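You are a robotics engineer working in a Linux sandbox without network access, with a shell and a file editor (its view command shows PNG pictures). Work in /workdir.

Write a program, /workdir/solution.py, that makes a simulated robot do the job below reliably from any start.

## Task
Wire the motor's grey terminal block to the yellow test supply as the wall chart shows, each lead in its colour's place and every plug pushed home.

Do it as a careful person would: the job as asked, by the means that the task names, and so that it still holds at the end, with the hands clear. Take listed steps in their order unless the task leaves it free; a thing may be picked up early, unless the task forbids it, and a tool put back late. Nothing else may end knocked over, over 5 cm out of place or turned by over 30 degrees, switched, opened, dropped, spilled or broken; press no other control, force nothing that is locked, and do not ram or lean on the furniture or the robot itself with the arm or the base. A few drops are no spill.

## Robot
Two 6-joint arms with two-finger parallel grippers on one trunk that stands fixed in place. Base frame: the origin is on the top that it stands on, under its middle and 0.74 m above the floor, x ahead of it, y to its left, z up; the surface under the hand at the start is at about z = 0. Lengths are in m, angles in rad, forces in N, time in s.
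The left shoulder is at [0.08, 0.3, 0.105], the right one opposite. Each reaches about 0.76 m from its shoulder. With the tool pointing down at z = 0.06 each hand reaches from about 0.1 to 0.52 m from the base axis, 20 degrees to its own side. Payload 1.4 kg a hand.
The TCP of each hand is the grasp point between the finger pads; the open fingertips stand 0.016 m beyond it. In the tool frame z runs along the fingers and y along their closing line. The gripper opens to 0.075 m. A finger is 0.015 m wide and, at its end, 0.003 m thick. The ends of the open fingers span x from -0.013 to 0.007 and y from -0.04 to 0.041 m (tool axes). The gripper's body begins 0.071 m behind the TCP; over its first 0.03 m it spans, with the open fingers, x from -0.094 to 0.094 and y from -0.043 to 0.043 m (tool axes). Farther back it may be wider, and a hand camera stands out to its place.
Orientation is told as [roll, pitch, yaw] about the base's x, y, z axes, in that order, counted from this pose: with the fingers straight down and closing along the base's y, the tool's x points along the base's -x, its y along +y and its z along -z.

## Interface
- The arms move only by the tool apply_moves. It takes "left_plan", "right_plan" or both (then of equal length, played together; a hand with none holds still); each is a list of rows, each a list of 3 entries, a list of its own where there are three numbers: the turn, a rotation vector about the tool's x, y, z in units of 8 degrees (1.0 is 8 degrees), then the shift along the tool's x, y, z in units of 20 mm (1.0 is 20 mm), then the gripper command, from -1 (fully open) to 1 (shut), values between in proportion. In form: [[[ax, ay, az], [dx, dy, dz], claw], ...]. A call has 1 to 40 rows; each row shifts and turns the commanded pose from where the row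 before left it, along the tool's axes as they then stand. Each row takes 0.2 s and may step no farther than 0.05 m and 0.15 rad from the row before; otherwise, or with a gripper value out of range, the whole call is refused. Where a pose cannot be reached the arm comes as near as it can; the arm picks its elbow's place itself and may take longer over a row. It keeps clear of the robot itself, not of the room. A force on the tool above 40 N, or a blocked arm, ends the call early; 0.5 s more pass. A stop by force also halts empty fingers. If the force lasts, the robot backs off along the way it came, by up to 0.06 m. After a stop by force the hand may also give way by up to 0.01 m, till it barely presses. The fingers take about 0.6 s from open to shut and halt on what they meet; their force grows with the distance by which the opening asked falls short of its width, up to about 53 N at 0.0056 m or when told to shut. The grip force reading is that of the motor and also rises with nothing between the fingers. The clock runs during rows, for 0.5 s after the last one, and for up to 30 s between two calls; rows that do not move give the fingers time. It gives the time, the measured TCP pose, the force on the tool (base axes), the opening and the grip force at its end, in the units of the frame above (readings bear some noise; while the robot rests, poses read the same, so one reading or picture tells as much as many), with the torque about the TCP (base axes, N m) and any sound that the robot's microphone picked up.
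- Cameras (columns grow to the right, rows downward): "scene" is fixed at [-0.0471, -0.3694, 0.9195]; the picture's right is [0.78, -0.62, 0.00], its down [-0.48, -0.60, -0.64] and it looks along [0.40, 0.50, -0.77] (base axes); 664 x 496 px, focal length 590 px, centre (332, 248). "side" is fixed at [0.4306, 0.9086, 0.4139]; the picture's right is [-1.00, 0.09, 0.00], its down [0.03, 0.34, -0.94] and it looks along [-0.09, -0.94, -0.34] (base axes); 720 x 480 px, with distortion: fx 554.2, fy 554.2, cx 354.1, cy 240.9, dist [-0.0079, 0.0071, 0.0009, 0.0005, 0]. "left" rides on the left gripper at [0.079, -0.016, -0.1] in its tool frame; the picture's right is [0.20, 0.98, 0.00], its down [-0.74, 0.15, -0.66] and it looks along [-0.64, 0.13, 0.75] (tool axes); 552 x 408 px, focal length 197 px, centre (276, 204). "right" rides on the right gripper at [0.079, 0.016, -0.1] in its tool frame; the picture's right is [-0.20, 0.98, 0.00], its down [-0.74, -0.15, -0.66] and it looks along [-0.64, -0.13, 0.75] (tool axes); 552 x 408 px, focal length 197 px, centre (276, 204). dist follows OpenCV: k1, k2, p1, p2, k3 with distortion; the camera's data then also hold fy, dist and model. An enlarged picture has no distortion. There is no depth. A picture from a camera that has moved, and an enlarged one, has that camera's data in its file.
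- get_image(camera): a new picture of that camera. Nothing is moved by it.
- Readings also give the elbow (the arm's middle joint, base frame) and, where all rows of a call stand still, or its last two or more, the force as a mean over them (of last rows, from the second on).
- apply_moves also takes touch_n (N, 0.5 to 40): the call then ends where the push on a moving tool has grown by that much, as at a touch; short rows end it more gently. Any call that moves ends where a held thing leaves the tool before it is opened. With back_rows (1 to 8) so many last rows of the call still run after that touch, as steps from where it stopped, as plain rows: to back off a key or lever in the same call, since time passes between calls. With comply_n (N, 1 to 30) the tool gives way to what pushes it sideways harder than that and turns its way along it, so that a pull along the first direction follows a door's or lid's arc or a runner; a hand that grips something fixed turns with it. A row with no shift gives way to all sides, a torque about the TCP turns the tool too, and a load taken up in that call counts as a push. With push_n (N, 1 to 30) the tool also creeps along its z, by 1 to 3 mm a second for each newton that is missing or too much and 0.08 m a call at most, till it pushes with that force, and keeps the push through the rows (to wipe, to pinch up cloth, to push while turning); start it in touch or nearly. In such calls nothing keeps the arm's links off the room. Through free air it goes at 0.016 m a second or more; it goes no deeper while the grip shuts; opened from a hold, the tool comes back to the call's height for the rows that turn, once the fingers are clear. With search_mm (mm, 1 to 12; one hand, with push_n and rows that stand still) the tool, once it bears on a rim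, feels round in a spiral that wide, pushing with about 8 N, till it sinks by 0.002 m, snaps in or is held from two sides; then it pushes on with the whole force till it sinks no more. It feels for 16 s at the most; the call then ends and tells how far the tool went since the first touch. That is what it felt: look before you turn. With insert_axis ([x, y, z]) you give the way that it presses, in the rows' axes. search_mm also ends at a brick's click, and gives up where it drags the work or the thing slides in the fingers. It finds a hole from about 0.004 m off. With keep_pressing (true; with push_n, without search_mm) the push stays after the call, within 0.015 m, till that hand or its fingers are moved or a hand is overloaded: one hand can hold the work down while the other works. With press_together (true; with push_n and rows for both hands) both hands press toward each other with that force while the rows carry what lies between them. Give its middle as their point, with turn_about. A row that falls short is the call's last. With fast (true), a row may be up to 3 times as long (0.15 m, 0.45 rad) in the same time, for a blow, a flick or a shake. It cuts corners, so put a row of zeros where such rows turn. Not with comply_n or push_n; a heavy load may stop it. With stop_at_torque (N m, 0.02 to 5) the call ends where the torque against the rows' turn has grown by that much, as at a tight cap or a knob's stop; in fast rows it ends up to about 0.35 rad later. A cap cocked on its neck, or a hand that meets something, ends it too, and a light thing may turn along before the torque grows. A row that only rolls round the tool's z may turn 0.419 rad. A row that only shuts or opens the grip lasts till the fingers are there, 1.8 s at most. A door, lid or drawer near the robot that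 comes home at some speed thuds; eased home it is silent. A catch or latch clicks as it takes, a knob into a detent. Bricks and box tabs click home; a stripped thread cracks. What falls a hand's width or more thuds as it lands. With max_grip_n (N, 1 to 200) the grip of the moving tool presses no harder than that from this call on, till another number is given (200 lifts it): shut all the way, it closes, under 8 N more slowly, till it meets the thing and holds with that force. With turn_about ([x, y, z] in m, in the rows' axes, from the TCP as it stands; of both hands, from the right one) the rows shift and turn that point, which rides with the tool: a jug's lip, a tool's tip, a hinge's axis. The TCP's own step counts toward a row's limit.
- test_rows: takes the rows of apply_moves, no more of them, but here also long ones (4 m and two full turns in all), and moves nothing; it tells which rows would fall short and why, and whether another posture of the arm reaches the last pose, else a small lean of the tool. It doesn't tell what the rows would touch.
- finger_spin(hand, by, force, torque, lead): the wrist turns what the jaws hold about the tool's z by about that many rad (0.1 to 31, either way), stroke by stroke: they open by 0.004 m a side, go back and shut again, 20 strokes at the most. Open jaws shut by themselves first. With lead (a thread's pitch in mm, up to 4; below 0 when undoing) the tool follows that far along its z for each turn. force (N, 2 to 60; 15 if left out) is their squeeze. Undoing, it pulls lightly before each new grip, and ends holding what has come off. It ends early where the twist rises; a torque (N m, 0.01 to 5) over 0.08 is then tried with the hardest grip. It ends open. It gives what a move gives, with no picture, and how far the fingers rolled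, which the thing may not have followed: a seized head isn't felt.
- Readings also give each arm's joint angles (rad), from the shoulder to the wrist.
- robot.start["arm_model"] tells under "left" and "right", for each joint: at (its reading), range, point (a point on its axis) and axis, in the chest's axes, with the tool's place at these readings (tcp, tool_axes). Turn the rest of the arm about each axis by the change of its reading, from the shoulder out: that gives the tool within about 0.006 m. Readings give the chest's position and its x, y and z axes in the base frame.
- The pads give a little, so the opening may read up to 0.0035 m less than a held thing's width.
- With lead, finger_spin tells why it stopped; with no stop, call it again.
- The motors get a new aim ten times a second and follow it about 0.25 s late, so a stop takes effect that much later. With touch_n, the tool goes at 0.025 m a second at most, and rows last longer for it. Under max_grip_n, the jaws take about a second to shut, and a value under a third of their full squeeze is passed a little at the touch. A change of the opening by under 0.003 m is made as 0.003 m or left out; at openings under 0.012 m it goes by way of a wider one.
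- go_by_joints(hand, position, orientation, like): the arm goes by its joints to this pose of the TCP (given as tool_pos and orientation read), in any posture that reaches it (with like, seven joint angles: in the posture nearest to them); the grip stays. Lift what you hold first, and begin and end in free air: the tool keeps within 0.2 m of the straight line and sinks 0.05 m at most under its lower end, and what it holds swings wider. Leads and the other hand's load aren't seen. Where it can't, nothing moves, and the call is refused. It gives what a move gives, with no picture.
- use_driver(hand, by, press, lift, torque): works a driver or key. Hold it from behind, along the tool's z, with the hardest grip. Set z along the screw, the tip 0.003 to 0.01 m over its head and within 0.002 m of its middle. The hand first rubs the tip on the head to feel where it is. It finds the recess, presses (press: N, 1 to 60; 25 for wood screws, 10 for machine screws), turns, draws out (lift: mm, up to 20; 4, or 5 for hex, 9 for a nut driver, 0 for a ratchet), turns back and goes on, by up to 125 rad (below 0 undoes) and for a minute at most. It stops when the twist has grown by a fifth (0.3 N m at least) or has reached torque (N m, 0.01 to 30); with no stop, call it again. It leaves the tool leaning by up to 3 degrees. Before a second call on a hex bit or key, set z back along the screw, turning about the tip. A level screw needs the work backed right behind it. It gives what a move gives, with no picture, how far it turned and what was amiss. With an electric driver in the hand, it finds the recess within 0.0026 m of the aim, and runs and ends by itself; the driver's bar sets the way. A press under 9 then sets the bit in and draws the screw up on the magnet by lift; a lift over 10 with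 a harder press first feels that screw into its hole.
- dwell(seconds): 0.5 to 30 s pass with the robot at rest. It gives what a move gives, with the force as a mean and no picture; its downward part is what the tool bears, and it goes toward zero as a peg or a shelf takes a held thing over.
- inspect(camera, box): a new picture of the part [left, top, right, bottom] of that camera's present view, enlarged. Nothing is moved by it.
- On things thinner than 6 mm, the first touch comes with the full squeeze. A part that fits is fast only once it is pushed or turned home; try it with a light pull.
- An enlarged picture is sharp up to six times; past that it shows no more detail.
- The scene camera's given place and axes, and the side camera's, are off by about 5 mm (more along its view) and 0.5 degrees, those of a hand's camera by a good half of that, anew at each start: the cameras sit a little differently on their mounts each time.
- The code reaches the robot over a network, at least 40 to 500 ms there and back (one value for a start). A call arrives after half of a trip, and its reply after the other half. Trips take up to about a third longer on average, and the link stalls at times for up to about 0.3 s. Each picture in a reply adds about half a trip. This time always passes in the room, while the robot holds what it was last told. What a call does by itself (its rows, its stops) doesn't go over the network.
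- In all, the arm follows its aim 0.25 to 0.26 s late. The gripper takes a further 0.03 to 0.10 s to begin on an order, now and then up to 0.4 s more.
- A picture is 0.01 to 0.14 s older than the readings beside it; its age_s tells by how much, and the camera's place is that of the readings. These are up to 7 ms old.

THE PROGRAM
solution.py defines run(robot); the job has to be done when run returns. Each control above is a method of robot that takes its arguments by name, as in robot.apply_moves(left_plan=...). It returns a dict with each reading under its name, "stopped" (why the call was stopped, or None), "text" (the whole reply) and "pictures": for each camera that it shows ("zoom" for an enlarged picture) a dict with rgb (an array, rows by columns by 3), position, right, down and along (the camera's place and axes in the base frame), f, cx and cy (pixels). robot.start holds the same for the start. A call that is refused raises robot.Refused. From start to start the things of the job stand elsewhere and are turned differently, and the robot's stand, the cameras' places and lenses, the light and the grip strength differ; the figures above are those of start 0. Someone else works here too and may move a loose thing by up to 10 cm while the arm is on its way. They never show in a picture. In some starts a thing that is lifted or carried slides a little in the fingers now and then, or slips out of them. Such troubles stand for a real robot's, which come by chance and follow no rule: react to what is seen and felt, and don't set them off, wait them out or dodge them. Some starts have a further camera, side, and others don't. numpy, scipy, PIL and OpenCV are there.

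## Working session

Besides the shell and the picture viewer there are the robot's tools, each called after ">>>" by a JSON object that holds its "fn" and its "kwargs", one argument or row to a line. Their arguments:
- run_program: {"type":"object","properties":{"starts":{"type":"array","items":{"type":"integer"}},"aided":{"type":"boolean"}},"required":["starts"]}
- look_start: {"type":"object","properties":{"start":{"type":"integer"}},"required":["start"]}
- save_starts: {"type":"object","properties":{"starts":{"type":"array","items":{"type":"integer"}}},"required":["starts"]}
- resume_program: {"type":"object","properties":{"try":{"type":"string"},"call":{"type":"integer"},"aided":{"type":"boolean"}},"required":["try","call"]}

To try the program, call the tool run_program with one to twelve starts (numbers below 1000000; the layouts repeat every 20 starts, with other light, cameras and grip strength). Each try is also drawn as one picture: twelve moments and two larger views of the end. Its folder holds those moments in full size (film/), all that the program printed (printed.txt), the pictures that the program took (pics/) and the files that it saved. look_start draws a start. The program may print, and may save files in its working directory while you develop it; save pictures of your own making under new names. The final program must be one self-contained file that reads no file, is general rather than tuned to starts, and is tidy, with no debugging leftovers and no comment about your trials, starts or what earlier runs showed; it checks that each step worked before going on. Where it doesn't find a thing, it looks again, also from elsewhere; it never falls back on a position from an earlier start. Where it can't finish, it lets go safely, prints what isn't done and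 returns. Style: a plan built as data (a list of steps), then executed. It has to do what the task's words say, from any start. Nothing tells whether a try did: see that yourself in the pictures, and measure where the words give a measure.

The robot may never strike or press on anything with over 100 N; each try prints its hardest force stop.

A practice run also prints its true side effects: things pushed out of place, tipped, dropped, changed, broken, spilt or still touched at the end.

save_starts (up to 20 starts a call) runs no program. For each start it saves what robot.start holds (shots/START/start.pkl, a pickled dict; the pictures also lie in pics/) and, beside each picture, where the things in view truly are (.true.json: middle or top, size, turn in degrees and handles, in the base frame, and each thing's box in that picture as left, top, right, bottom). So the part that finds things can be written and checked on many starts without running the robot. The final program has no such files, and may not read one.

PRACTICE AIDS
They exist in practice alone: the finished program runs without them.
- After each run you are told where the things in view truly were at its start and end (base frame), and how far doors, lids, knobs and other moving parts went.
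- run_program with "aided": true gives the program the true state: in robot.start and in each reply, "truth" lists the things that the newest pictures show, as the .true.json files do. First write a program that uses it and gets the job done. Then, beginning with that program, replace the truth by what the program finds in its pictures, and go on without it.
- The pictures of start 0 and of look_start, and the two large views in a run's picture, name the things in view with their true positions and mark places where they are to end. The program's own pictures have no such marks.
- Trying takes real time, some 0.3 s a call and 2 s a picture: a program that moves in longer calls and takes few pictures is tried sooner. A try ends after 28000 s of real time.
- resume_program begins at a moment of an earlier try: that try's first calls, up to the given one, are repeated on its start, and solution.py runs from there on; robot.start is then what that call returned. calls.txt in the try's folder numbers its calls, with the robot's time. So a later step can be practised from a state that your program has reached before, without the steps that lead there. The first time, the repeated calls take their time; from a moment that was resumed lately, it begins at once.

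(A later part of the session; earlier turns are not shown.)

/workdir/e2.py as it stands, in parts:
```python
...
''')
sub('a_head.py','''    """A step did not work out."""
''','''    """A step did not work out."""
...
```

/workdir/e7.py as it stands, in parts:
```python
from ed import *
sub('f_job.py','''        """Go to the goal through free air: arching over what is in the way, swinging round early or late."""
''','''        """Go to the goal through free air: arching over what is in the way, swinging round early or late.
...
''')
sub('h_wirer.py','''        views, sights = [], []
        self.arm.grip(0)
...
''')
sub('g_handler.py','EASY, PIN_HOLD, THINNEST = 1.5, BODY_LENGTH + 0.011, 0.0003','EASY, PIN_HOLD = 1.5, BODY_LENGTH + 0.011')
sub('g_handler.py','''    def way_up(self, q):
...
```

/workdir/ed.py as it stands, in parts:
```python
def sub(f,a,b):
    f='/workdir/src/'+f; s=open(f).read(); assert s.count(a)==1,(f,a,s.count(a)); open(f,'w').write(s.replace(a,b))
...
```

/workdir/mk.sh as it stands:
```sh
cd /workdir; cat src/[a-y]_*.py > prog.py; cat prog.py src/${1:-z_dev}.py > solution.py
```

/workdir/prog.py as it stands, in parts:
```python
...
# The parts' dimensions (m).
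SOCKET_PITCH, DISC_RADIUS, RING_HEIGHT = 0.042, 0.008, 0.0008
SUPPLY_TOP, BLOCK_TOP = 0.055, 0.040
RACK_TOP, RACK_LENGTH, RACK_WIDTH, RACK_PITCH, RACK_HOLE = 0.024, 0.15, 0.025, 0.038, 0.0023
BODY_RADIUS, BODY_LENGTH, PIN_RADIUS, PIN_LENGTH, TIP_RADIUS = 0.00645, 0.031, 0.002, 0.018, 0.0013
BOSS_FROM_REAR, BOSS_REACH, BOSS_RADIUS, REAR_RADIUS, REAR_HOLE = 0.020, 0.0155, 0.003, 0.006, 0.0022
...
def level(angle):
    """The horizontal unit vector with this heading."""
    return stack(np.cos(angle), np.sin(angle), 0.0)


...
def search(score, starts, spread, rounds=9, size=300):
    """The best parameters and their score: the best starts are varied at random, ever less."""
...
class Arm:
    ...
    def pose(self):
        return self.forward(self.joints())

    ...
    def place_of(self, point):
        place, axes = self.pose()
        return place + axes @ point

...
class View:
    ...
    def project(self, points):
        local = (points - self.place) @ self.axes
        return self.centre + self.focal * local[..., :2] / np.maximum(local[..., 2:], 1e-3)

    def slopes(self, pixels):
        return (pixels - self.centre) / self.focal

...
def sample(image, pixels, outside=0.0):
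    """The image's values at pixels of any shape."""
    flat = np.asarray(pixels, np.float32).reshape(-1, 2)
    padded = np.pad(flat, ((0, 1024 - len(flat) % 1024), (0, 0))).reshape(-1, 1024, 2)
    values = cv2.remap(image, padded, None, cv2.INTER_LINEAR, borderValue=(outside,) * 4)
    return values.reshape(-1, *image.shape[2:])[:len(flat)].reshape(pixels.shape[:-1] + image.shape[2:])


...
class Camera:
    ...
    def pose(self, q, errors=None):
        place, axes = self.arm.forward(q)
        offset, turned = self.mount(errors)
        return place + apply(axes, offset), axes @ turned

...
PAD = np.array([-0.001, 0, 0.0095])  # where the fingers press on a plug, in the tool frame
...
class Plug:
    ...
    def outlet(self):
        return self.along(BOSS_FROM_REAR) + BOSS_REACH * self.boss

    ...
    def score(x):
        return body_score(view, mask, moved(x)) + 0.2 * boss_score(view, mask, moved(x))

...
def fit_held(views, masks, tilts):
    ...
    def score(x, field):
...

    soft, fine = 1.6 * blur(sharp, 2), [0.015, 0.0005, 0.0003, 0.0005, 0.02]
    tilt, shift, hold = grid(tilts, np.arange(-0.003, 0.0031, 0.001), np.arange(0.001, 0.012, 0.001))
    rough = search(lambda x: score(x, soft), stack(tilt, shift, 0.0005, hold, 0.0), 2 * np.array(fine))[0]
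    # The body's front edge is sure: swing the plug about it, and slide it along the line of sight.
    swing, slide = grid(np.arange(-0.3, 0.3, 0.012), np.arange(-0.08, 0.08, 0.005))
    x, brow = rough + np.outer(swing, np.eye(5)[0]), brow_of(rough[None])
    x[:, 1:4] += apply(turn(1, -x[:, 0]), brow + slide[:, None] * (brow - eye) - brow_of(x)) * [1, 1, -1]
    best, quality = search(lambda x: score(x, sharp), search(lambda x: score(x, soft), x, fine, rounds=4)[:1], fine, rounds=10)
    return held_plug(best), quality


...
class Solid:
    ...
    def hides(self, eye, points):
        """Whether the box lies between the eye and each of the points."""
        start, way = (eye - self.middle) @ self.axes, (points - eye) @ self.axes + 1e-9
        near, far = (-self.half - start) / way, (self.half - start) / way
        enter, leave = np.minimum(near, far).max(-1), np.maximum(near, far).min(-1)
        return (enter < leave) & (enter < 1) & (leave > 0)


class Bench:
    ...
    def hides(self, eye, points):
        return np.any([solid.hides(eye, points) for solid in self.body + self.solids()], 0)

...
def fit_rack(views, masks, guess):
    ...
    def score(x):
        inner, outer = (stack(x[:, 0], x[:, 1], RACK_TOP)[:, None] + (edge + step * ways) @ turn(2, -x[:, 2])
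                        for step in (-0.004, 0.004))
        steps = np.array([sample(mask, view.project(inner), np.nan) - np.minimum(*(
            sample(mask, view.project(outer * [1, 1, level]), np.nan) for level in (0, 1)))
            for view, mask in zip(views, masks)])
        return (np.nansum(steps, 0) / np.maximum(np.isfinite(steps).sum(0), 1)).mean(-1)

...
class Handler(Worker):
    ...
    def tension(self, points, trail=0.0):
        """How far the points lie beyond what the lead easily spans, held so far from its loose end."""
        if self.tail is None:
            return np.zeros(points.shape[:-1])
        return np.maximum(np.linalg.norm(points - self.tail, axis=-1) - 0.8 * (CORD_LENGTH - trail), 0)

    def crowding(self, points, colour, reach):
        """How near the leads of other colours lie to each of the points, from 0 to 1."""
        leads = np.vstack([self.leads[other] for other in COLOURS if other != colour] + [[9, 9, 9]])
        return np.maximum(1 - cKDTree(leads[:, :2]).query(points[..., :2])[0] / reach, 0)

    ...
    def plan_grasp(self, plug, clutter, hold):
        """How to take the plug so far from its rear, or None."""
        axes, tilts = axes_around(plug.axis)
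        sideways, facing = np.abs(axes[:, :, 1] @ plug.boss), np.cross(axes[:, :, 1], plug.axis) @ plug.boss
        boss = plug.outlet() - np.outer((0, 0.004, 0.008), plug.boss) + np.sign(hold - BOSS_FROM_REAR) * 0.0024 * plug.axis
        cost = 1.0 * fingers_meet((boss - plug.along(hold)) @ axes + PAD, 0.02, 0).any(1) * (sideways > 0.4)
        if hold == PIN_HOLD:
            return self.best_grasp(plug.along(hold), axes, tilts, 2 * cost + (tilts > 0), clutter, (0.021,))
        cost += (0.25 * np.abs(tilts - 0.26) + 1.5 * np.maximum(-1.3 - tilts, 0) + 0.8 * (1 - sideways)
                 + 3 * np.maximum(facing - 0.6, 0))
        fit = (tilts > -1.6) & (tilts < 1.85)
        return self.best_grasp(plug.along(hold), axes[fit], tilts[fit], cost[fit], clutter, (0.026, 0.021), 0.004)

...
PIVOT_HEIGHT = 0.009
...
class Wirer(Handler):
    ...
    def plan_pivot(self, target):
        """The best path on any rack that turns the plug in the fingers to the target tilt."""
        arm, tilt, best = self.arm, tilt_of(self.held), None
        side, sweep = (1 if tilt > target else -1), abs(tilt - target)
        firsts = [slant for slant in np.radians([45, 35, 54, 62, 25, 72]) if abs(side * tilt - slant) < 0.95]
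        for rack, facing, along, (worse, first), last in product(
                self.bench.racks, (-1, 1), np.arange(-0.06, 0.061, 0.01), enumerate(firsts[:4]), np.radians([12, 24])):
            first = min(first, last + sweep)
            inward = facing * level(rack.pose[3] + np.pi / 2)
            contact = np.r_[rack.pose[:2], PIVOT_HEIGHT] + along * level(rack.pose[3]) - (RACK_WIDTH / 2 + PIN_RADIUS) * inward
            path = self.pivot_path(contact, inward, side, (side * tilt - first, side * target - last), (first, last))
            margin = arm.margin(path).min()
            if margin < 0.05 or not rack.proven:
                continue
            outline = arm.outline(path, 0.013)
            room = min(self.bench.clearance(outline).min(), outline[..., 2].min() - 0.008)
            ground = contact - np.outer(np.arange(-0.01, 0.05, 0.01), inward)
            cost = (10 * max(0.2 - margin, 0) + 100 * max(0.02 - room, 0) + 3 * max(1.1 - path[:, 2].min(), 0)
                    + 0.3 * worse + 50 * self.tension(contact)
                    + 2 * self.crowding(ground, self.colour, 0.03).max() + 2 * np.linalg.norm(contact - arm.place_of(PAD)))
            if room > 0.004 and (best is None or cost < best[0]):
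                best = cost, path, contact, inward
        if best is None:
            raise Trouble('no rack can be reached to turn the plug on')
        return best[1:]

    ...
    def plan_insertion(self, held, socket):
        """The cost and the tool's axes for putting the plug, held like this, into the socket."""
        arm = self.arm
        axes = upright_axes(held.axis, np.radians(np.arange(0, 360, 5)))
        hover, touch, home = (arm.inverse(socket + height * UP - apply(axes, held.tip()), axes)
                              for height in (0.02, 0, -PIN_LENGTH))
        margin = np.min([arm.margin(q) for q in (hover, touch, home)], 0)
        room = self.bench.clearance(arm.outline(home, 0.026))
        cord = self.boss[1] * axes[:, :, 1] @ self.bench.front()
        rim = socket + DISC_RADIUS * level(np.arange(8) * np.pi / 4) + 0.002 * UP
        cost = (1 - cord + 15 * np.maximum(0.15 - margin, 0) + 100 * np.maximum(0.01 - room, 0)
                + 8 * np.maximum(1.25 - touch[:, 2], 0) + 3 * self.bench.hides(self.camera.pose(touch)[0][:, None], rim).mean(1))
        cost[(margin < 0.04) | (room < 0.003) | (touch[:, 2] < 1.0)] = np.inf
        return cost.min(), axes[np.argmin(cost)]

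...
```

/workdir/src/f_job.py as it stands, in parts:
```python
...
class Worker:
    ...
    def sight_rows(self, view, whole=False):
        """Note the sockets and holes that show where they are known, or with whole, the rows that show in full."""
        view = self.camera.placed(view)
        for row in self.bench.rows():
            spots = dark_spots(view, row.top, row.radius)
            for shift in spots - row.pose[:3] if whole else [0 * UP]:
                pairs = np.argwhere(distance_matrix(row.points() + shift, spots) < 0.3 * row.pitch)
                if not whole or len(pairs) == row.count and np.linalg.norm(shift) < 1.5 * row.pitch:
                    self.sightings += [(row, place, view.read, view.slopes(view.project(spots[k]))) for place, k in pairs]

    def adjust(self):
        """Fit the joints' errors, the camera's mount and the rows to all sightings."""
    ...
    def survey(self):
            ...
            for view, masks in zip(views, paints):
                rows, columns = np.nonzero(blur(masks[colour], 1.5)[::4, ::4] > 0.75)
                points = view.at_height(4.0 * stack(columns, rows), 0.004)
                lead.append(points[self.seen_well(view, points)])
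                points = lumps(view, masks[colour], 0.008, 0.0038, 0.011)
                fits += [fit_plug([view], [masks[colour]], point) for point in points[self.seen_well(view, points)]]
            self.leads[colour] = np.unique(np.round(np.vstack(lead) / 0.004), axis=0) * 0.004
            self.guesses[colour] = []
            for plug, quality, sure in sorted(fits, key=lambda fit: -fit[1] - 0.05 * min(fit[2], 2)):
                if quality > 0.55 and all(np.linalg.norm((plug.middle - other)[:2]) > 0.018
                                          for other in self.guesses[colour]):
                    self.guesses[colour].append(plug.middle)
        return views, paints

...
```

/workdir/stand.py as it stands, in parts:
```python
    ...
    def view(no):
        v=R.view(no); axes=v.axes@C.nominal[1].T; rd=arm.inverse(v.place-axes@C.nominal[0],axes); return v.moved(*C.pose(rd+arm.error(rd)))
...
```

```bash
cd /workdir; cat > lint.py <<'E'
import ast,re,sys
src=open('prog.py').read(); tree=ast.parse(src)
names=set()
for n in ast.walk(tree):
    if isinstance(n,(ast.FunctionDef,ast.ClassDef)): names.add(n.name)
    if isinstance(n,ast.Import): names|={a.asname or a.name for a in n.names}
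    if isinstance(n,ast.ImportFrom): names|={a.asname or a.name for a in n.names}
for n in tree.body:
    if isinstance(n,ast.Assign):
        for t in n.targets:
            names|={x.id for x in ast.walk(t) if isinstance(x,ast.Name)}
loads={n.id for n in ast.walk(tree) if isinstance(n,ast.Name) and isinstance(n.ctx,ast.Load)}|{n.attr for n in ast.walk(tree) if isinstance(n,ast.Attribute) and isinstance(n.ctx,ast.Load)}
print('unused',sorted(names-loads))
print('attrs stored only',{n.attr for n in ast.walk(tree) if isinstance(n,ast.Attribute) and isinstance(n.ctx,ast.Store)}-loads)
import builtins
for f in ast.walk(tree):
    if isinstance(f,ast.FunctionDef):
        st={n.id for n in ast.walk(f) if isinstance(n,ast.Name) and isinstance(n.ctx,ast.Store)}|{a.arg for g in ast.walk(f) if isinstance(g,(ast.FunctionDef,ast.Lambda)) for a in g.args.args+([g.args.vararg] if g.args.vararg else [])+([g.args.kwarg] if g.args.kwarg else [])}|{h.name for h in ast.walk(f) if isinstance(h,ast.ExceptHandler) and h.name}
        ld={n.id for n in ast.walk(f) if isinstance(n,ast.Name) and isinstance(n.ctx,ast.Load)}
        if st-ld-{'_','self'}: print(f.name,'unused locals',st-ld-{'_','self'})
        und=ld-st-names-set(dir(builtins))
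        if und and f in [x for c in tree.body for x in ([c]+(c.body if isinstance(c,ast.ClassDef) else []))]: print(f.name,'undefined',und)
L=src.split('\n'); print(len(L),'lines; longest',max(map(len,L)),sum(len(l)>120 for l in L),'over 120')
for i,l in enumerate(L):
    if len(l)>120: print(i+1,len(l),l.strip()[:60])
E
python3 lint.py
```

```text
unused ['RING_HEIGHT', 'run']
attrs stored only set()
through undefined {'step', 'start'}
survey unused locals {'sure'}
2019 lines; longest 129 6 over 120
731 127 best, quality = search(lambda x: score(x, sharp), search(lam
1078 122 self.sightings += [(row, place, view.read, view.slopes(view.
1378 123 boss = plug.outlet() - np.outer((0, 0.004, 0.008), plug.boss
1632 127 contact = np.r_[rack.pose[:2], PIVOT_HEIGHT] + along * level
1642 123 + 2 * self.crowding(ground, self.colour, 0.03).max() + 2 * n
1693 129 + 8 * np.maximum(1.25 - touch[:, 2], 0) + 3 * self.bench.hid
```

```bash
cd /workdir; cat > e8.py <<'E'
from ed import *
sub('a_head.py','SOCKET_PITCH, DISC_RADIUS, RING_HEIGHT = 0.042, 0.008, 0.0008','SOCKET_PITCH, DISC_RADIUS = 0.042, 0.008')
sub('f_job.py','for plug, quality, sure in sorted(fits','for plug, quality, _ in sorted(fits')
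sub('d_plug.py','''    best, quality = search(lambda x: score(x, sharp), search(lambda x: score(x, soft), x, fine, rounds=4)[:1], fine, rounds=10)
''','''    closer = search(lambda x: score(x, soft), x, fine, rounds=4)[0]
    best, quality = search(lambda x: score(x, sharp), [closer], fine, rounds=10)
''')
sub('f_job.py','''                    self.sightings += [(row, place, view.read, view.slopes(view.project(spots[k]))) for place, k in pairs]
''','''                    self.sightings += [(row, place, view.read, view.slopes(view.project(spots[k])))
                                       for place, k in pairs]
''')
sub('g_handler.py','''        boss = plug.outlet() - np.outer((0, 0.004, 0.008), plug.boss) + np.sign(hold - BOSS_FROM_REAR) * 0.0024 * plug.axis
''','''        boss = plug.outlet() - np.outer((0, 0.004, 0.008), plug.boss)
        boss += np.sign(hold - BOSS_FROM_REAR) * 0.0024 * plug.axis
''')
sub('h_wirer.py','''            contact = np.r_[rack.pose[:2], PIVOT_HEIGHT] + along * level(rack.pose[3]) - (RACK_WIDTH / 2 + PIN_RADIUS) * inward
''','''            contact = (np.r_[rack.pose[:2], PIVOT_HEIGHT] + along * level(rack.pose[3])
                       - (RACK_WIDTH / 2 + PIN_RADIUS) * inward)
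''')
sub('h_wirer.py','''                    + 0.3 * worse + 50 * self.tension(contact)
                    + 2 * self.crowding(ground, self.colour, 0.03).max() + 2 * np.linalg.norm(contact - arm.place_of(PAD)))
''','''                    + 0.3 * worse + 50 * self.tension(contact) + 2 * self.crowding(ground, self.colour, 0.03).max()
                    + 2 * np.linalg.norm(contact - arm.place_of(PAD)))
''')
sub('h_wirer.py','''        cost = (1 - cord + 15 * np.maximum(0.15 - margin, 0) + 100 * np.maximum(0.01 - room, 0)
                + 8 * np.maximum(1.25 - touch[:, 2], 0) + 3 * self.bench.hides(self.camera.pose(touch)[0][:, None], rim).mean(1))
''','''        hidden = self.bench.hides(self.camera.pose(touch)[0][:, None], rim).mean(1)
        cost = (1 - cord + 15 * np.maximum(0.15 - margin, 0) + 100 * np.maximum(0.01 - room, 0)
                + 8 * np.maximum(1.25 - touch[:, 2], 0) + 3 * hidden)
''')
sub('e_bench.py','''sample(mask, view.project(outer * [1, 1, level]), np.nan) for level in (0, 1)))''','''sample(mask, view.project(outer * [1, 1, raised]), np.nan) for raised in (0, 1)))''')
E
python3 e8.py; tail -c 200 src/h_wirer.py | cat -A | tail -4; printf '\n\n' >> src/h_wirer.py; bash mk.sh; python3 lint.py; grep -n -B3 -A1 "^# -----" prog.py | grep -v '^--$' | cut -c1-100
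```

```text
            self.turn_upright(name)$
            self.guesses[colour] = []$
            self.insert(name)$
        self.leave(name)$
unused ['run']
attrs stored only set()
through undefined {'start', 'step'}
2026 lines; longest 120 0 over 120
36-    """Something holds the hand back."""
37-
38-
39:# ---------------------------------------------------------------------------- geometry
40-
104-    return tried[np.argmax(scores)], scores.max()
105-
106-
107:# ---------------------------------------------------------------------------- the arm
108-
353-        return self.reading('grip_width')
354-
355-
356:# ---------------------------------------------------------------------------- pictures
357-
486-    return views[0].slopes(np.array(tips))
487-
488-
489:# ---------------------------------------------------------------------------- colours and plugs
490-
774-    return Plug(middle, -UP, ways[np.argmax(bosses)]), quality
775-
776-
777:# ---------------------------------------------------------------------------- the bench
778-
907-    return np.r_[best[:2], RACK_TOP, best[2]], quality
908-
909-
910:# ---------------------------------------------------------------------------- looking around
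911-
1244-    return arm.inverse(arm.base + 0.22 * level(yaw) + 0.2 * UP, turn(2, yaw) @ turn(1, -0.4) @ 
1245-
1246-
1247:# ---------------------------------------------------------------------------- handling the lea
1248-
1571-            self.let_go()
1572-
1573-
1574:# ---------------------------------------------------------------------------- plugging in
1575-
1966-        self.leave(name)
1967-
1968-
1969:# ---------------------------------------------------------------------------- the job
1970-
```

```bash
cd /workdir; bash mk.sh; cp prog.py solution.py; rm -rf src_033; cp -r src src_033; cp prog.py final_033.py; python3 -c "import solution"; grep -n "open(\|pickle\|harness\|truth" solution.py
```

```text
(no output)
```

>>> {"fn": "run_program", "kwargs": {
  "starts": [62,63,64,65,66,67,68,69,70,71]
}}

```text
start 62: the program ran to its end; ended at 2016 s after 1351 calls; force stops 0; side effects: none; picture: runs/033_start62/film.png
truly, at the start (base frame, m): black lead middle [0.234, 0.564, 0.013]; black plug middle [0.345, 0.678, 0.005], turned -35.0 degrees; black plug middle [0.121, 0.501, 0.006], turned 162.0 degrees; green lead middle [0.182, 0.269, 0.004]; green plug middle [0.173, 0.446, 0.007], turned -115.0 degrees; green plug middle [0.33, 0.179, 0.007], turned 131.0 degrees; brown lead middle [0.261, 0.475, 0.009]; brown plug middle [0.265, 0.684, 0.007], turned -95.0 degrees; brown plug middle [0.262, 0.294, 0.01], turned -88.0 degrees; blue lead middle [0.182, 0.321, 0.003]; blue plug middle [0.173, 0.533, 0.005], turned -6.0 degrees; blue plug middle [0.163, 0.133, 0.006], turned -43.0 degrees; valve plunger middle [0.337, 0.09, 0.019], turned 90.0 degrees; valve leaflet middle [0.594, -0.135, 0.133], turned -90.0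 degrees; valve plunger middle [0.295, 0.09, 0.019], turned 90.0 degrees; inlet filter middle [0.415, 0.05, 0.014], turned -90.0 degrees
truly, at the end (base frame, m): black lead middle [0.364, 0.416, 0.044]; black plug middle [0.411, 0.328, 0.047], turned -150.0 degrees; black plug middle [0.41, 0.373, 0.047], turned 164.0 degrees; green lead middle [0.368, 0.36, 0.052]; green plug middle [0.411, 0.531, 0.062], turned -154.0 degrees; green plug middle [0.412, 0.243, 0.047], turned -137.0 degrees; brown lead middle [0.36, 0.497, 0.047]; brown plug middle [0.41, 0.414, 0.047], turned 178.0 degrees; brown plug middle [0.413, 0.613, 0.062], turned -110.0 degrees; blue lead middle [0.363, 0.439, 0.05]; blue plug middle [0.414, 0.57, 0.062], turned -97.0 degrees; blue plug middle [0.41, 0.289, 0.047], turned 163.0 degrees; valve plunger middle [0.295, 0.09, 0.019], turned 90.0 degrees; valve plunger middle [0.253, 0.09, 0.019], turned 90.0 degrees; valve plunger middle [0.337, 0.09, 0.019], turned 90.0 degrees; inlet filter middle [0.415, 0.05, 0.014], turned -90.0 degrees
The black lead to B1: the plug is not between the fingers
The black lead to B1: list index out of range

start 63: the program ran to its end; ended at 2630 s after 1871 calls; force stops 0; side effects: none; picture: runs/033_start63/film.png
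truly, at the start (base frame, m): black lead middle [0.188, 0.205, 0.006]; black plug middle [0.165, 0.301, 0.009], turned 120.0 degrees; black plug middle [0.36, 0.137, 0.007], turned 177.0 degrees; green lead middle [0.196, 0.158, 0.01]; green plug middle [0.139, 0.372, 0.007], turned -63.0 degrees; brown lead middle [0.241, 0.298, 0.009]; brown plug middle [0.267, 0.494, 0.007], turned -172.0 degrees; brown plug middle [0.263, 0.101, 0.006], turned -150.0 degrees; blue lead middle [0.352, 0.306, 0.004]; blue plug middle [0.318, 0.485, 0.006], turned 23.0 degrees; blue plug middle [0.318, 0.098, 0.006], turned 47.0 degrees; valve diaphragm middle [0.35, -0.175, 0.007], turned 90.0 degrees; inlet filter middle [0.415, -0.15, 0.014], turned -90.0 degrees; valve leaflet middle [0.594, -0.335, 0.133], turned -90.0 degrees; valve diaphragm middle [0.29, -0.175, 0.007], turned 90.0 degrees; valve plunger middle [0.337, -0.11, 0.019], turned 90.0 degrees
truly, at the end (base frame, m): black lead middle [0.375, 0.222, 0.05]; black plug middle [0.412, 0.176, 0.047], turned 134.0 degrees; black plug middle [0.411, 0.127, 0.047], turned -145.0 degrees; green lead middle [0.376, 0.21, 0.054]; green plug middle [0.411, 0.044, 0.047], turned -153.0 degrees; green plug middle [0.411, 0.335, 0.062], turned 155.0 degrees; brown lead middle [0.362, 0.292, 0.047]; brown plug middle [0.411, 0.215, 0.047], turned 163.0 degrees; brown plug middle [0.411, 0.415, 0.062], turned -157.0 degrees; blue lead middle [0.368, 0.238, 0.068]; blue plug middle [0.41, 0.087, 0.047], turned -165.0 degrees; blue plug middle [0.411, 0.377, 0.062], turned 160.0 degrees; valve diaphragm middle [0.23, -0.175, 0.007], turned 90.0 degrees; valve diaphragm middle [0.29, -0.175, 0.007], turned 90.0 degrees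; valve diaphragm middle [0.35, -0.175, 0.007], turned 90.0 degrees; valve plunger middle [0.253, -0.11, 0.019], turned 90.0 degrees
The green lead to FR: the arm stopped: out of reach

start 64: the program ran to its end; ended at 1752 s after 1431 calls; force stops 0; side effects: none; picture: runs/033_start64/film.png
truly, at the start (base frame, m): black lead middle [0.221, 0.225, 0.01]; black plug middle [0.249, 0.403, 0.007], turned -20.0 degrees; black plug middle [0.127, 0.088, 0.006], turned -62.0 degrees; green lead middle [0.234, 0.065, 0.011]; green plug middle [0.13, 0.21, 0.007], turned 29.0 degrees; green plug middle [0.212, -0.115, 0.007], turned 55.0 degrees; brown lead middle [0.279, 0.086, 0.005]; brown plug middle [0.24, 0.262, 0.006], turned -130.0 degrees; brown plug middle [0.232, -0.04, 0.007], turned -20.0 degrees; blue lead middle [0.33, 0.057, 0.005]; blue plug middle [0.425, 0.185, 0.007], turned -100.0 degrees; blue plug middle [0.39, -0.114, 0.007], turned 131.0 degrees; inlet filter middle [0.415, -0.25, 0.014], turned -90.0 degrees; valve diaphragm middle [0.35, -0.275, 0.007], turned 90.0 degrees; valve plunger middle [0.337, -0.21, 0.019], turned 90.0 degrees; valve diaphragm middle [0.23, -0.275, 0.007], turned 90.0 degrees
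truly, at the end (base frame, m): black lead middle [0.372, 0.137, 0.037]; black plug middle [0.411, 0.074, 0.047], turned 160.0 degrees; black plug middle [0.413, 0.034, 0.047], turned 112.0 degrees; green lead middle [0.382, 0.125, 0.057]; green plug middle [0.414, -0.05, 0.047], turned 100.0 degrees; green plug middle [0.41, 0.233, 0.062], turned 177.0 degrees; brown lead middle [0.381, 0.226, 0.057]; brown plug middle [0.41, 0.316, 0.062], turned -162.0 degrees; brown plug middle [0.412, 0.118, 0.047], turned 125.0 degrees; blue lead middle [0.359, 0.121, 0.045]; blue plug middle [0.41, -0.011, 0.047], turned 173.0 degrees; blue plug middle [0.413, 0.271, 0.062], turned -121.0 degrees; valve diaphragm middle [0.23, -0.275, 0.007], turned 90.0 degrees; valve diaphragm middle [0.35, -0.275, 0.007], turned 90.0 degrees; inlet filter middle [0.415, -0.25, 0.014], turned -90.0 degrees; valve leaflet middle [0.594, -0.435, 0.133], turned -90.0 degrees
The blue lead to B2: the plug does not turn upright

start 65: the program ran to its end; ended at 1515 s after 1221 calls; force stops 0; side effects: none; picture: runs/033_start65/film.png
truly, at the start (base frame, m): black lead middle [0.177, 0.062, 0.02]; black plug middle [0.173, 0.186, 0.007], turned -134.0 degrees; green lead middle [0.259, 0.239, 0.006]; green plug middle [0.147, 0.323, 0.007], turned 6.0 degrees; green plug middle [0.421, 0.272, 0.007], turned 173.0 degrees; brown lead middle [0.209, -0.001, 0.017]; brown plug middle [0.104, 0.152, 0.007], turned -87.0 degrees; brown plug middle [0.187, -0.105, 0.007], turned -21.0 degrees; blue lead middle [0.219, 0.26, 0.003]; blue plug middle [0.123, 0.434, 0.006], turned -128.0 degrees; blue plug middle [0.357, 0.107, 0.007], turned -161.0 degrees; valve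 diaphragm middle [0.35, -0.175, 0.007], turned 90.0 degrees; inlet filter middle [0.415, -0.15, 0.014], turned -90.0 degrees; valve leaflet middle [0.594, -0.335, 0.133], turned -90.0 degrees; valve diaphragm middle [0.29, -0.175, 0.007], turned 90.0 degrees; valve plunger middle [0.337, -0.11, 0.019], turned 90.0 degrees
truly, at the end (base frame, m): black lead middle [0.352, 0.197, 0.04]; black plug middle [0.41, 0.129, 0.047], turned -167.0 degrees; black plug middle [0.41, 0.172, 0.047], turned 178.0 degrees; green lead middle [0.367, 0.183, 0.05]; green plug middle [0.411, 0.33, 0.062], turned -141.0 degrees; green plug middle [0.417, 0.05, 0.047], turned 64.0 degrees; brown lead middle [0.359, 0.274, 0.053]; brown plug middle [0.41, 0.215, 0.047], turned 163.0 degrees; brown plug middle [0.411, 0.415, 0.062], turned -152.0 degrees; blue lead middle [0.355, 0.244, 0.05]; blue plug middle [0.411, 0.378, 0.062], turned 140.0 degrees; blue plug middle [0.414, 0.093, 0.047], turned 101.0 degrees; valve diaphragm middle [0.23, -0.175, 0.007], turned 90.0 degrees; valve diaphragm middle [0.29, -0.175, 0.007], turned 90.0 degrees; valve diaphragm middle [0.35, -0.175, 0.007], turned 90.0 degrees; valve plunger middle [0.253, -0.11, 0.019], turned 90.0 degrees
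The black lead to B1: the arm stopped: out of reach

start 66: the program ran to its end; ended at 1751 s after 1097 calls; force stops 0; side effects: none; picture: runs/033_start66/film.png
truly, at the start (base frame, m): black lead middle [0.191, 0.507, 0.009]; black plug middle [0.1, 0.57, 0.007], turned 100.0 degrees; black plug middle [0.209, 0.326, 0.008], turned 76.0 degrees; green lead middle [0.179, 0.406, 0.018]; green plug middle [0.172, 0.603, 0.006], turned -109.0 degrees; green plug middle [0.183, 0.274, 0.006], turned -167.0 degrees; brown lead middle [0.239, 0.487, 0.01]; brown plug middle [0.264, 0.69, 0.007], turned -138.0 degrees; brown plug middle [0.265, 0.302, 0.006], turned -153.0 degrees; blue lead middle [0.326, 0.478, 0.01]; blue plug middle [0.314, 0.681, 0.007], turned -8.0 degrees; blue plug middle [0.308, 0.292, 0.007], turned -45.0 degrees; valve plunger middle [0.337, 0.09, 0.019], turned 90.0 degrees; valve leaflet middle [0.594, -0.135, 0.133], turned -90.0 degrees; valve plunger middle [0.295, 0.09, 0.019], turned 90.0 degrees; inlet filter middle [0.415, 0.05, 0.014], turned -90.0 degrees
truly, at the end (base frame, m): black lead middle [0.363, 0.369, 0.042]; black plug middle [0.41, 0.371, 0.047], turned -165.0 degrees; black plug middle [0.41, 0.329, 0.047], turned -166.0 degrees; green lead middle [0.354, 0.381, 0.034]; green plug middle [0.41, 0.534, 0.062], turned 172.0 degrees; green plug middle [0.411, 0.248, 0.047], turned 155.0 degrees; brown lead middle [0.368, 0.5, 0.05]; brown plug middle [0.41, 0.413, 0.047], turned -166.0 degrees; brown plug middle [0.412, 0.621, 0.062], turned 130.0 degrees; blue lead middle [0.363, 0.438, 0.046]; blue plug middle [0.414, 0.57, 0.062], turned -96.0 degrees; blue plug middle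 [0.41, 0.289, 0.047], turned 166.0 degrees; valve plunger middle [0.295, 0.09, 0.019], turned 90.0 degrees; valve plunger middle [0.253, 0.09, 0.019], turned 90.0 degrees; valve plunger middle [0.337, 0.09, 0.019], turned 90.0 degrees; valve diaphragm middle [0.29, 0.025, 0.007], turned 90.0 degrees

start 67: the program ran to its end; ended at 2218 s after 1723 calls; force stops 0; side effects: none; picture: runs/033_start67/film.png
truly, at the start (base frame, m): black lead middle [0.139, 0.14, 0.01]; black plug middle [0.151, 0.332, 0.007], turned 1.0 degrees; black plug middle [0.139, -0.05, 0.006], turned -165.0 degrees; green lead middle [0.189, 0.125, 0.012]; green plug middle [0.187, 0.33, 0.007], turned -21.0 degrees; green plug middle [0.176, -0.052, 0.008], turned -115.0 degrees; brown lead middle [0.223, 0.019, 0.011]; brown plug middle [0.204, 0.208, 0.009], turned 80.0 degrees; blue lead middle [0.233, 0.182, 0.013]; blue plug middle [0.296, 0.334, 0.006], turned 66.0 degrees; blue plug middle [0.131, 0.004, 0.006], turned 6.0 degrees; inlet filter middle [0.365, -0.3, 0.014], turned -90.0 degrees; valve plunger middle [0.287, -0.26, 0.019], turned 90.0 degrees; valve diaphragm middle [0.3, -0.325, 0.007], turned 90.0 degrees; valve plunger middle [0.245, -0.26, 0.019], turned 90.0 degrees; valve diaphragm middle [0.24, -0.325, 0.007], turned 90.0 degrees
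truly, at the end (base frame, m): black lead middle [0.33, -0.03, 0.043]; black plug middle [0.361, -0.018, 0.047], turned 153.0 degrees; black plug middle [0.36, 0.021, 0.047], turned -170.0 degrees; green lead middle [0.36, -0.014, 0.059]; green plug middle [0.36, -0.105, 0.047], turned -166.0 degrees; green plug middle [0.363, 0.179, 0.062], turned -113.0 degrees; brown lead middle [0.343, 0.153, 0.061]; brown plug middle [0.36, 0.064, 0.047], turned 178.0 degrees; brown plug middle [0.361, 0.265, 0.062], turned -155.0 degrees; blue lead middle [0.369, 0.143, 0.061]; blue plug middle [0.366, -0.058, 0.047], turned 74.0 degrees; blue plug middle [0.361, 0.228, 0.062], turned 138.0 degrees; valve diaphragm middle [0.24, -0.325, 0.007], turned 90.0 degrees; valve diaphragm middle [0.18, -0.325, 0.007], turned 90.0 degrees; valve diaphragm middle [0.3, -0.325, 0.007], turned 90.0 degrees; valve plunger middle [0.245, -0.26, 0.019], turned 90.0 degrees
The green lead to FR: no rack can be reached to turn the plug on
The green lead to FR: the plug is not between the fingers

start 68: the program ran to its end; ended at 2641 s after 2248 calls; force stops 0; side effects: none; picture: runs/033_start68/film.png
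truly, at the start (base frame, m): black lead middle [0.186, 0.211, 0.01]; black plug middle [0.202, 0.392, 0.007], turned 102.0 degrees; black plug middle [0.188, 0.004, 0.005], turned -172.0 degrees; green lead middle [0.203, 0.217, 0.011]; green plug middle [0.231, 0.396, 0.007], turned 169.0 degrees; green plug middle [0.236, 0.007, 0.007], turned 130.0 degrees; brown lead middle [0.266, 0.06, 0.012]; brown plug middle [0.241, 0.255, 0.006], turned -94.0 degrees; brown plug middle [0.222, -0.036, 0.007], turned -85.0 degrees; blue lead middle [0.243, 0.076, 0.009]; blue plug middle [0.151, 0.268, 0.007], turned -62.0 degrees; blue plug middle [0.269, -0.117, 0.008], turned 63.0 degrees; inlet filter middle [0.415, -0.25, 0.014], turned -90.0 degrees; valve diaphragm middle [0.35, -0.275, 0.007], turned 90.0 degrees; valve plunger middle [0.337, -0.21, 0.019], turned 90.0 degrees; valve diaphragm middle [0.29, -0.275, 0.007], turned 90.0 degrees
truly, at the end (base frame, m): black lead middle [0.357, 0.066, 0.039]; black plug middle [0.412, 0.026, 0.047], turned -129.0 degrees; black plug middle [0.411, 0.074, 0.047], turned 154.0 degrees; green lead middle [0.344, 0.082, 0.025]; green plug middle [0.41, -0.054, 0.047], turned -177.0 degrees; green plug middle [0.41, 0.234, 0.062], turned 171.0 degrees; brown lead middle [0.342, 0.261, 0.038]; brown plug middle [0.411, 0.315, 0.062], turned -151.0 degrees; brown plug middle [0.413, 0.118, 0.047], turned 119.0 degrees; blue lead middle [0.354, 0.16, 0.038]; blue plug middle [0.414, -0.008, 0.047], turned 100.0 degrees; blue plug middle [0.41, 0.275, 0.062], turned 175.0 degrees; valve diaphragm middle [0.23, -0.275, 0.007], turned 90.0 degrees; valve diaphragm middle [0.29, -0.275, 0.007], turned 90.0 degrees; valve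 diaphragm middle [0.35, -0.275, 0.007], turned 90.0 degrees; valve plunger middle [0.253, -0.21, 0.019], turned 90.0 degrees
The green lead to FR: the plug does not go into the socket
The green lead to FR: the plug does not go into the socket

start 69: the program ran to its end; ended at 3535 s after 2409 calls; force stops 0; side effects: none; picture: runs/033_start69/film.png
truly, at the start (base frame, m): black lead middle [0.183, 0.182, 0.004]; black plug middle [0.158, 0.355, 0.007], turned 28.0 degrees; black plug middle [0.194, 0.006, 0.006], turned 160.0 degrees; green lead middle [0.246, 0.226, 0.011]; green plug middle [0.199, 0.38, 0.007], turned 10.0 degrees; green plug middle [0.166, 0.075, 0.009], turned -31.0 degrees; brown lead middle [0.198, 0.128, 0.004]; brown plug middle [0.15, 0.302, 0.006], turned -142.0 degrees; brown plug middle [0.15, -0.038, 0.007], turned 19.0 degrees; blue lead middle [0.296, 0.01, 0.01]; blue plug middle [0.374, 0.179, 0.006], turned 137.0 degrees; blue plug middle [0.237, -0.148, 0.005], turned -113.0 degrees; inlet filter middle [0.415, -0.25, 0.014], turned -90.0 degrees; valve diaphragm middle [0.35, -0.275, 0.007], turned 90.0 degrees; valve plunger middle [0.337, -0.21, 0.019], turned 90.0 degrees; valve diaphragm middle [0.29, -0.275, 0.007], turned 90.0 degrees
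truly, at the end (base frame, m): black lead middle [0.36, 0.125, 0.03]; black plug middle [0.412, 0.033, 0.047], turned 134.0 degrees; black plug middle [0.411, 0.075, 0.047], turned 145.0 degrees; green lead middle [0.361, 0.133, 0.037]; green plug middle [0.412, -0.05, 0.047], turned 122.0 degrees; green plug middle [0.41, 0.233, 0.062], turned 175.0 degrees; brown lead middle [0.347, 0.187, 0.031]; brown plug middle [0.41, 0.315, 0.062], turned -160.0 degrees; brown plug middle [0.41, 0.114, 0.047], turned 178.0 degrees; blue lead middle [0.375, 0.137, 0.045]; blue plug middle [0.411, -0.015, 0.047], turned -142.0 degrees; blue plug middle [0.41, 0.275, 0.062], turned 174.0 degrees; valve diaphragm middle [0.23, -0.275, 0.007], turned 90.0 degrees; valve diaphragm middle [0.29, -0.275, 0.007], turned 90.0 degrees; valve diaphragm middle [0.35, -0.275, 0.007], turned 90.0 degrees; inlet filter middle [0.415, -0.25, 0.014], turned -90.0 degrees
The black lead to B1: the arm stopped: out of reach
The green lead to E: the arm stopped: stopped in row 4 (left hand): the held thing left the tool; the commanded pose is now the measured one

start 70: the program ran to its end; ended at 2764 s after 1935 calls; force stops 0; side effects: none; picture: runs/033_start70/film.png
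truly, at the start (base frame, m): black lead middle [0.215, 0.196, 0.009]; black plug middle [0.191, 0.383, 0.006], turned -80.0 degrees; black plug middle [0.203, 0.003, 0.006], turned 84.0 degrees; green lead middle [0.213, 0.058, 0.01]; green plug middle [0.206, 0.263, 0.005], turned -155.0 degrees; green plug middle [0.26, -0.142, 0.008], turned -163.0 degrees; brown lead middle [0.256, 0.024, 0.015]; brown plug middle [0.177, 0.089, 0.007], turned 80.0 degrees; brown plug middle [0.206, -0.106, 0.03], turned -42.0 degrees; blue lead middle [0.178, 0.191, 0.011]; blue plug middle [0.269, 0.385, 0.007], turned -111.0 degrees; blue plug middle [0.113, 0.029, 0.007], turned -139.0 degrees; inlet filter middle [0.415, -0.25, 0.014], turned -90.0 degrees; valve diaphragm middle [0.35, -0.275, 0.007], turned 90.0 degrees; valve plunger middle [0.337, -0.21, 0.019], turned 90.0 degrees; valve diaphragm middle [0.29, -0.275, 0.007], turned 90.0 degrees
truly, at the end (base frame, m): black lead middle [0.361, 0.13, 0.034]; black plug middle [0.41, 0.073, 0.047], turned 166.0 degrees; black plug middle [0.41, 0.031, 0.047], turned 165.0 degrees; green lead middle [0.383, 0.075, 0.056]; green plug middle [0.41, 0.233, 0.062], turned 176.0 degrees; green plug middle [0.417, -0.05, 0.047], turned 66.0 degrees; brown lead middle [0.366, 0.184, 0.048]; brown plug middle [0.412, 0.314, 0.062], turned -136.0 degrees; brown plug middle [0.41, 0.114, 0.047], turned 174.0 degrees; blue lead middle [0.357, 0.147, 0.047]; blue plug middle [0.41, 0.274, 0.062], turned -165.0 degrees; blue plug middle [0.412, -0.009, 0.047], turned 137.0 degrees; valve diaphragm middle [0.23, -0.275, 0.007], turned 90.0 degrees; valve diaphragm middle [0.29, -0.275, 0.007], turned 90.0 degrees; valve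 diaphragm middle [0.35, -0.275, 0.007], turned 90.0 degrees; inlet filter middle [0.415, -0.25, 0.014], turned -90.0 degrees
The blue lead to B2: the arm stopped: stopped in row 3 (left hand): the held thing left the tool; the commanded pose is now the measured one
The blue lead to B2: the plug does not turn upright
The green lead to FR: the plug is not between the fingers

start 71: the program ran to its end; ended at 2464 s after 1999 calls; force stops 1, the hardest at 40 N; side effects: none; picture: runs/033_start71/film.png
truly, at the start (base frame, m): black lead middle [0.222, 0.479, 0.009]; black plug middle [0.2, 0.681, 0.007], turned -14.0 degrees; black plug middle [0.198, 0.291, 0.006], turned -23.0 degrees; green lead middle [0.104, 0.458, 0.003]; green plug middle [0.075, 0.514, 0.006], turned -153.0 degrees; green plug middle [0.022, 0.424, 0.007], turned 128.0 degrees; brown lead middle [0.124, 0.426, 0.023]; brown plug middle [0.116, 0.419, 0.012], turned 171.0 degrees; brown plug middle [0.146, 0.458, 0.009], turned -164.0 degrees; blue lead middle [0.286, 0.492, 0.009]; blue plug middle [0.302, 0.686, 0.007], turned -109.0 degrees; blue plug middle [0.307, 0.306, 0.007], turned 166.0 degrees; valve plunger middle [0.337, 0.09, 0.019], turned 90.0 degrees; valve plunger middle [0.295, 0.09, 0.019], turned 90.0 degrees; valve leaflet middle [0.594, -0.135, 0.133], turned -90.0 degrees; inlet filter middle [0.415, 0.05, 0.014], turned -90.0 degrees
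truly, at the end (base frame, m): black lead middle [0.352, 0.368, 0.032]; black plug middle [0.411, 0.333, 0.047], turned 139.0 degrees; black plug middle [0.41, 0.373, 0.047], turned 166.0 degrees; green lead middle [0.357, 0.378, 0.092]; green plug middle [0.41, 0.533, 0.062], turned -178.0 degrees; green plug middle [0.41, 0.246, 0.047], turned 179.0 degrees; brown lead middle [0.366, 0.501, 0.089]; brown plug middle [0.41, 0.413, 0.047], turned -172.0 degrees; brown plug middle [0.411, 0.619, 0.062], turned 148.0 degrees; blue lead middle [0.353, 0.431, 0.04]; blue plug middle [0.411, 0.577, 0.062], turned 159.0 degrees; blue plug middle [0.41, 0.287, 0.047], turned -171.0 degrees; valve plunger middle [0.295, 0.09, 0.019], turned 90.0 degrees; valve plunger middle [0.253, 0.09, 0.019], turned 90.0 degrees; valve plunger middle [0.337, 0.09, 0.019], turned 90.0 degrees; valve diaphragm middle [0.29, 0.025, 0.007], turned 90.0 degrees
The brown lead to L: the hand is held back
The blue lead to B2: the arm stopped: stopped in row 1 (left hand): the force on the tool passed its limit at 40 N (the readings are from after the stop); the commanded pose is now the measured one
```

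```bash
cd /workdir; cmp solution.py final_033.py && echo same; ls runs/033_start62; head -c 600 runs/033_start62/calls.txt; echo; cat runs/033_start62/printed.txt; grep -n "stop" runs/033_start71/calls.txt | head; wc -l runs/033_start71/calls.txt
```

```text
same
calls.txt
film
film.png
pics
printed.txt
solution.py
1 1.4 s go_by_joints
2 2.7 s dwell
3 3.7 s go_by_joints
4 4.0 s get_image
5 7.6 s apply_moves
6 7.9 s inspect
7 10.9 s apply_moves
8 11.2 s inspect
9 14.3 s apply_moves
10 14.6 s inspect
11 18.3 s apply_moves
12 18.6 s inspect
13 21.6 s apply_moves
14 21.9 s inspect
15 24.8 s apply_moves
16 25.1 s inspect
17 27.9 s apply_moves
18 28.2 s inspect
19 31.1 s apply_moves
20 31.4 s inspect
21 34.4 s apply_moves
22 34.7 s inspect
23 37.6 s apply_moves
24 37.9 s inspect
25 43.3 s apply_moves
26 43.6 s inspect
27 45.6 s apply_moves
28 46.0 s inspect
29 48.8 s apply_moves
30 49.1 s inspect
31 52.1 s app
The black lead to B1: the plug is not between the fingers
The black lead to B1: list index out of range
1999 runs/033_start71/calls.txt
```

View /workdir/runs/033_start71/film.png

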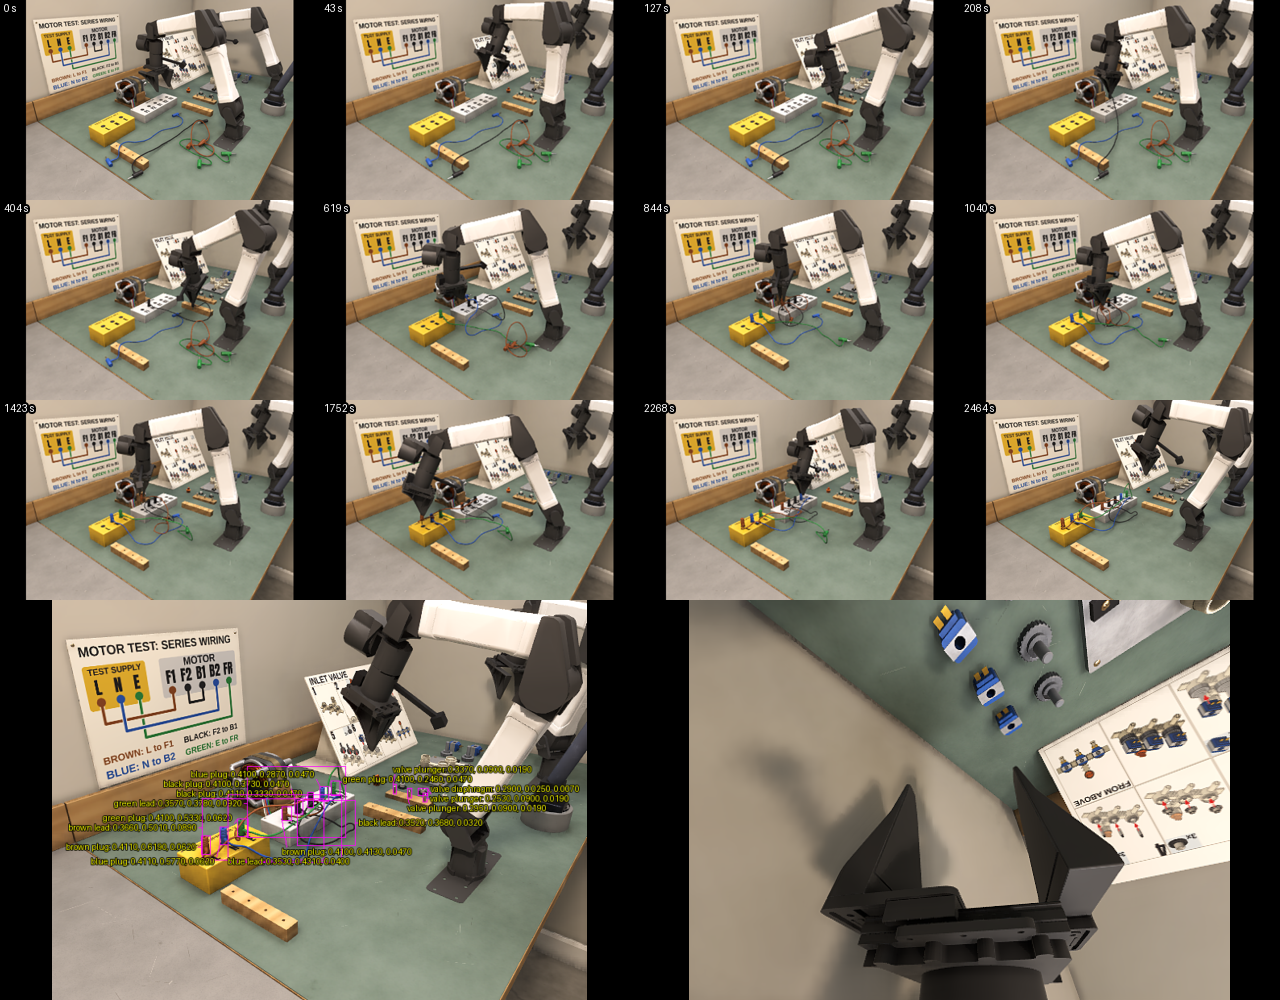

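```bash
cd /workdir; echo 71; grep go_by_joints runs/033_start71/calls.txt | tr '\n' ';'; echo; echo 62; grep go_by_joints runs/033_start62/calls.txt | tr '\n' ';'; echo; python3 - <<'E'
for s in (62,71):
    L=[l.split() for l in open(f'runs/033_start{s}/calls.txt')]
    pic=0; runlen=0; out=[]
    for i,l in enumerate(L):
        if l[3]=='inspect':
            if runlen>=24: out.append((i-runlen+1,i,L[i-runlen][1],pic))
            runlen=0; pic+=1
        else: runlen+=1
    print(s,out)
E
ls runs/033_start62/pics | head -8; ls runs/033_start62/pics | wc -l
```

```text
71
1 1.3 s go_by_joints;3 3.1 s go_by_joints;33 46.9 s go_by_joints;185 250.6 s go_by_joints;865 1090.1 s go_by_joints;989 1251.1 s go_by_joints;1166 1463.4 s go_by_joints;1240 1567.7 s go_by_joints;1611 1988.8 s go_by_joints;1665 2054.4 s go_by_joints;1676 2074.6 s go_by_joints;
62
1 1.4 s go_by_joints;3 3.7 s go_by_joints;33 55.4 s go_by_joints;175 282.4 s go_by_joints;738 1126.3 s go_by_joints;916 1379.3 s go_by_joints;1055 1571.1 s go_by_joints;
62 [(208, 234, '331.8', 77), (379, 425, '594.7', 108), (450, 474, '706.6', 115), (1088, 1112, '1619.2', 261)]
71 [(113, 136, '169.8', 48), (221, 250, '293.9', 80), (365, 388, '488.2', 105), (464, 489, '614.9', 121), (719, 742, '921.7', 170), (919, 946, '1158.9', 234), (1138, 1162, '1432.3', 301), (1211, 1234, '1525.8', 328), (1487, 1525, '1842.2', 387), (1712, 1738, '2114.3', 459), (1816, 1841, '2247.3', 477)]
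000_left.json
000_left.png
000_right.json
000_right.png
000_scene.json
000_scene.png
000_side.json
000_side.png
640
```

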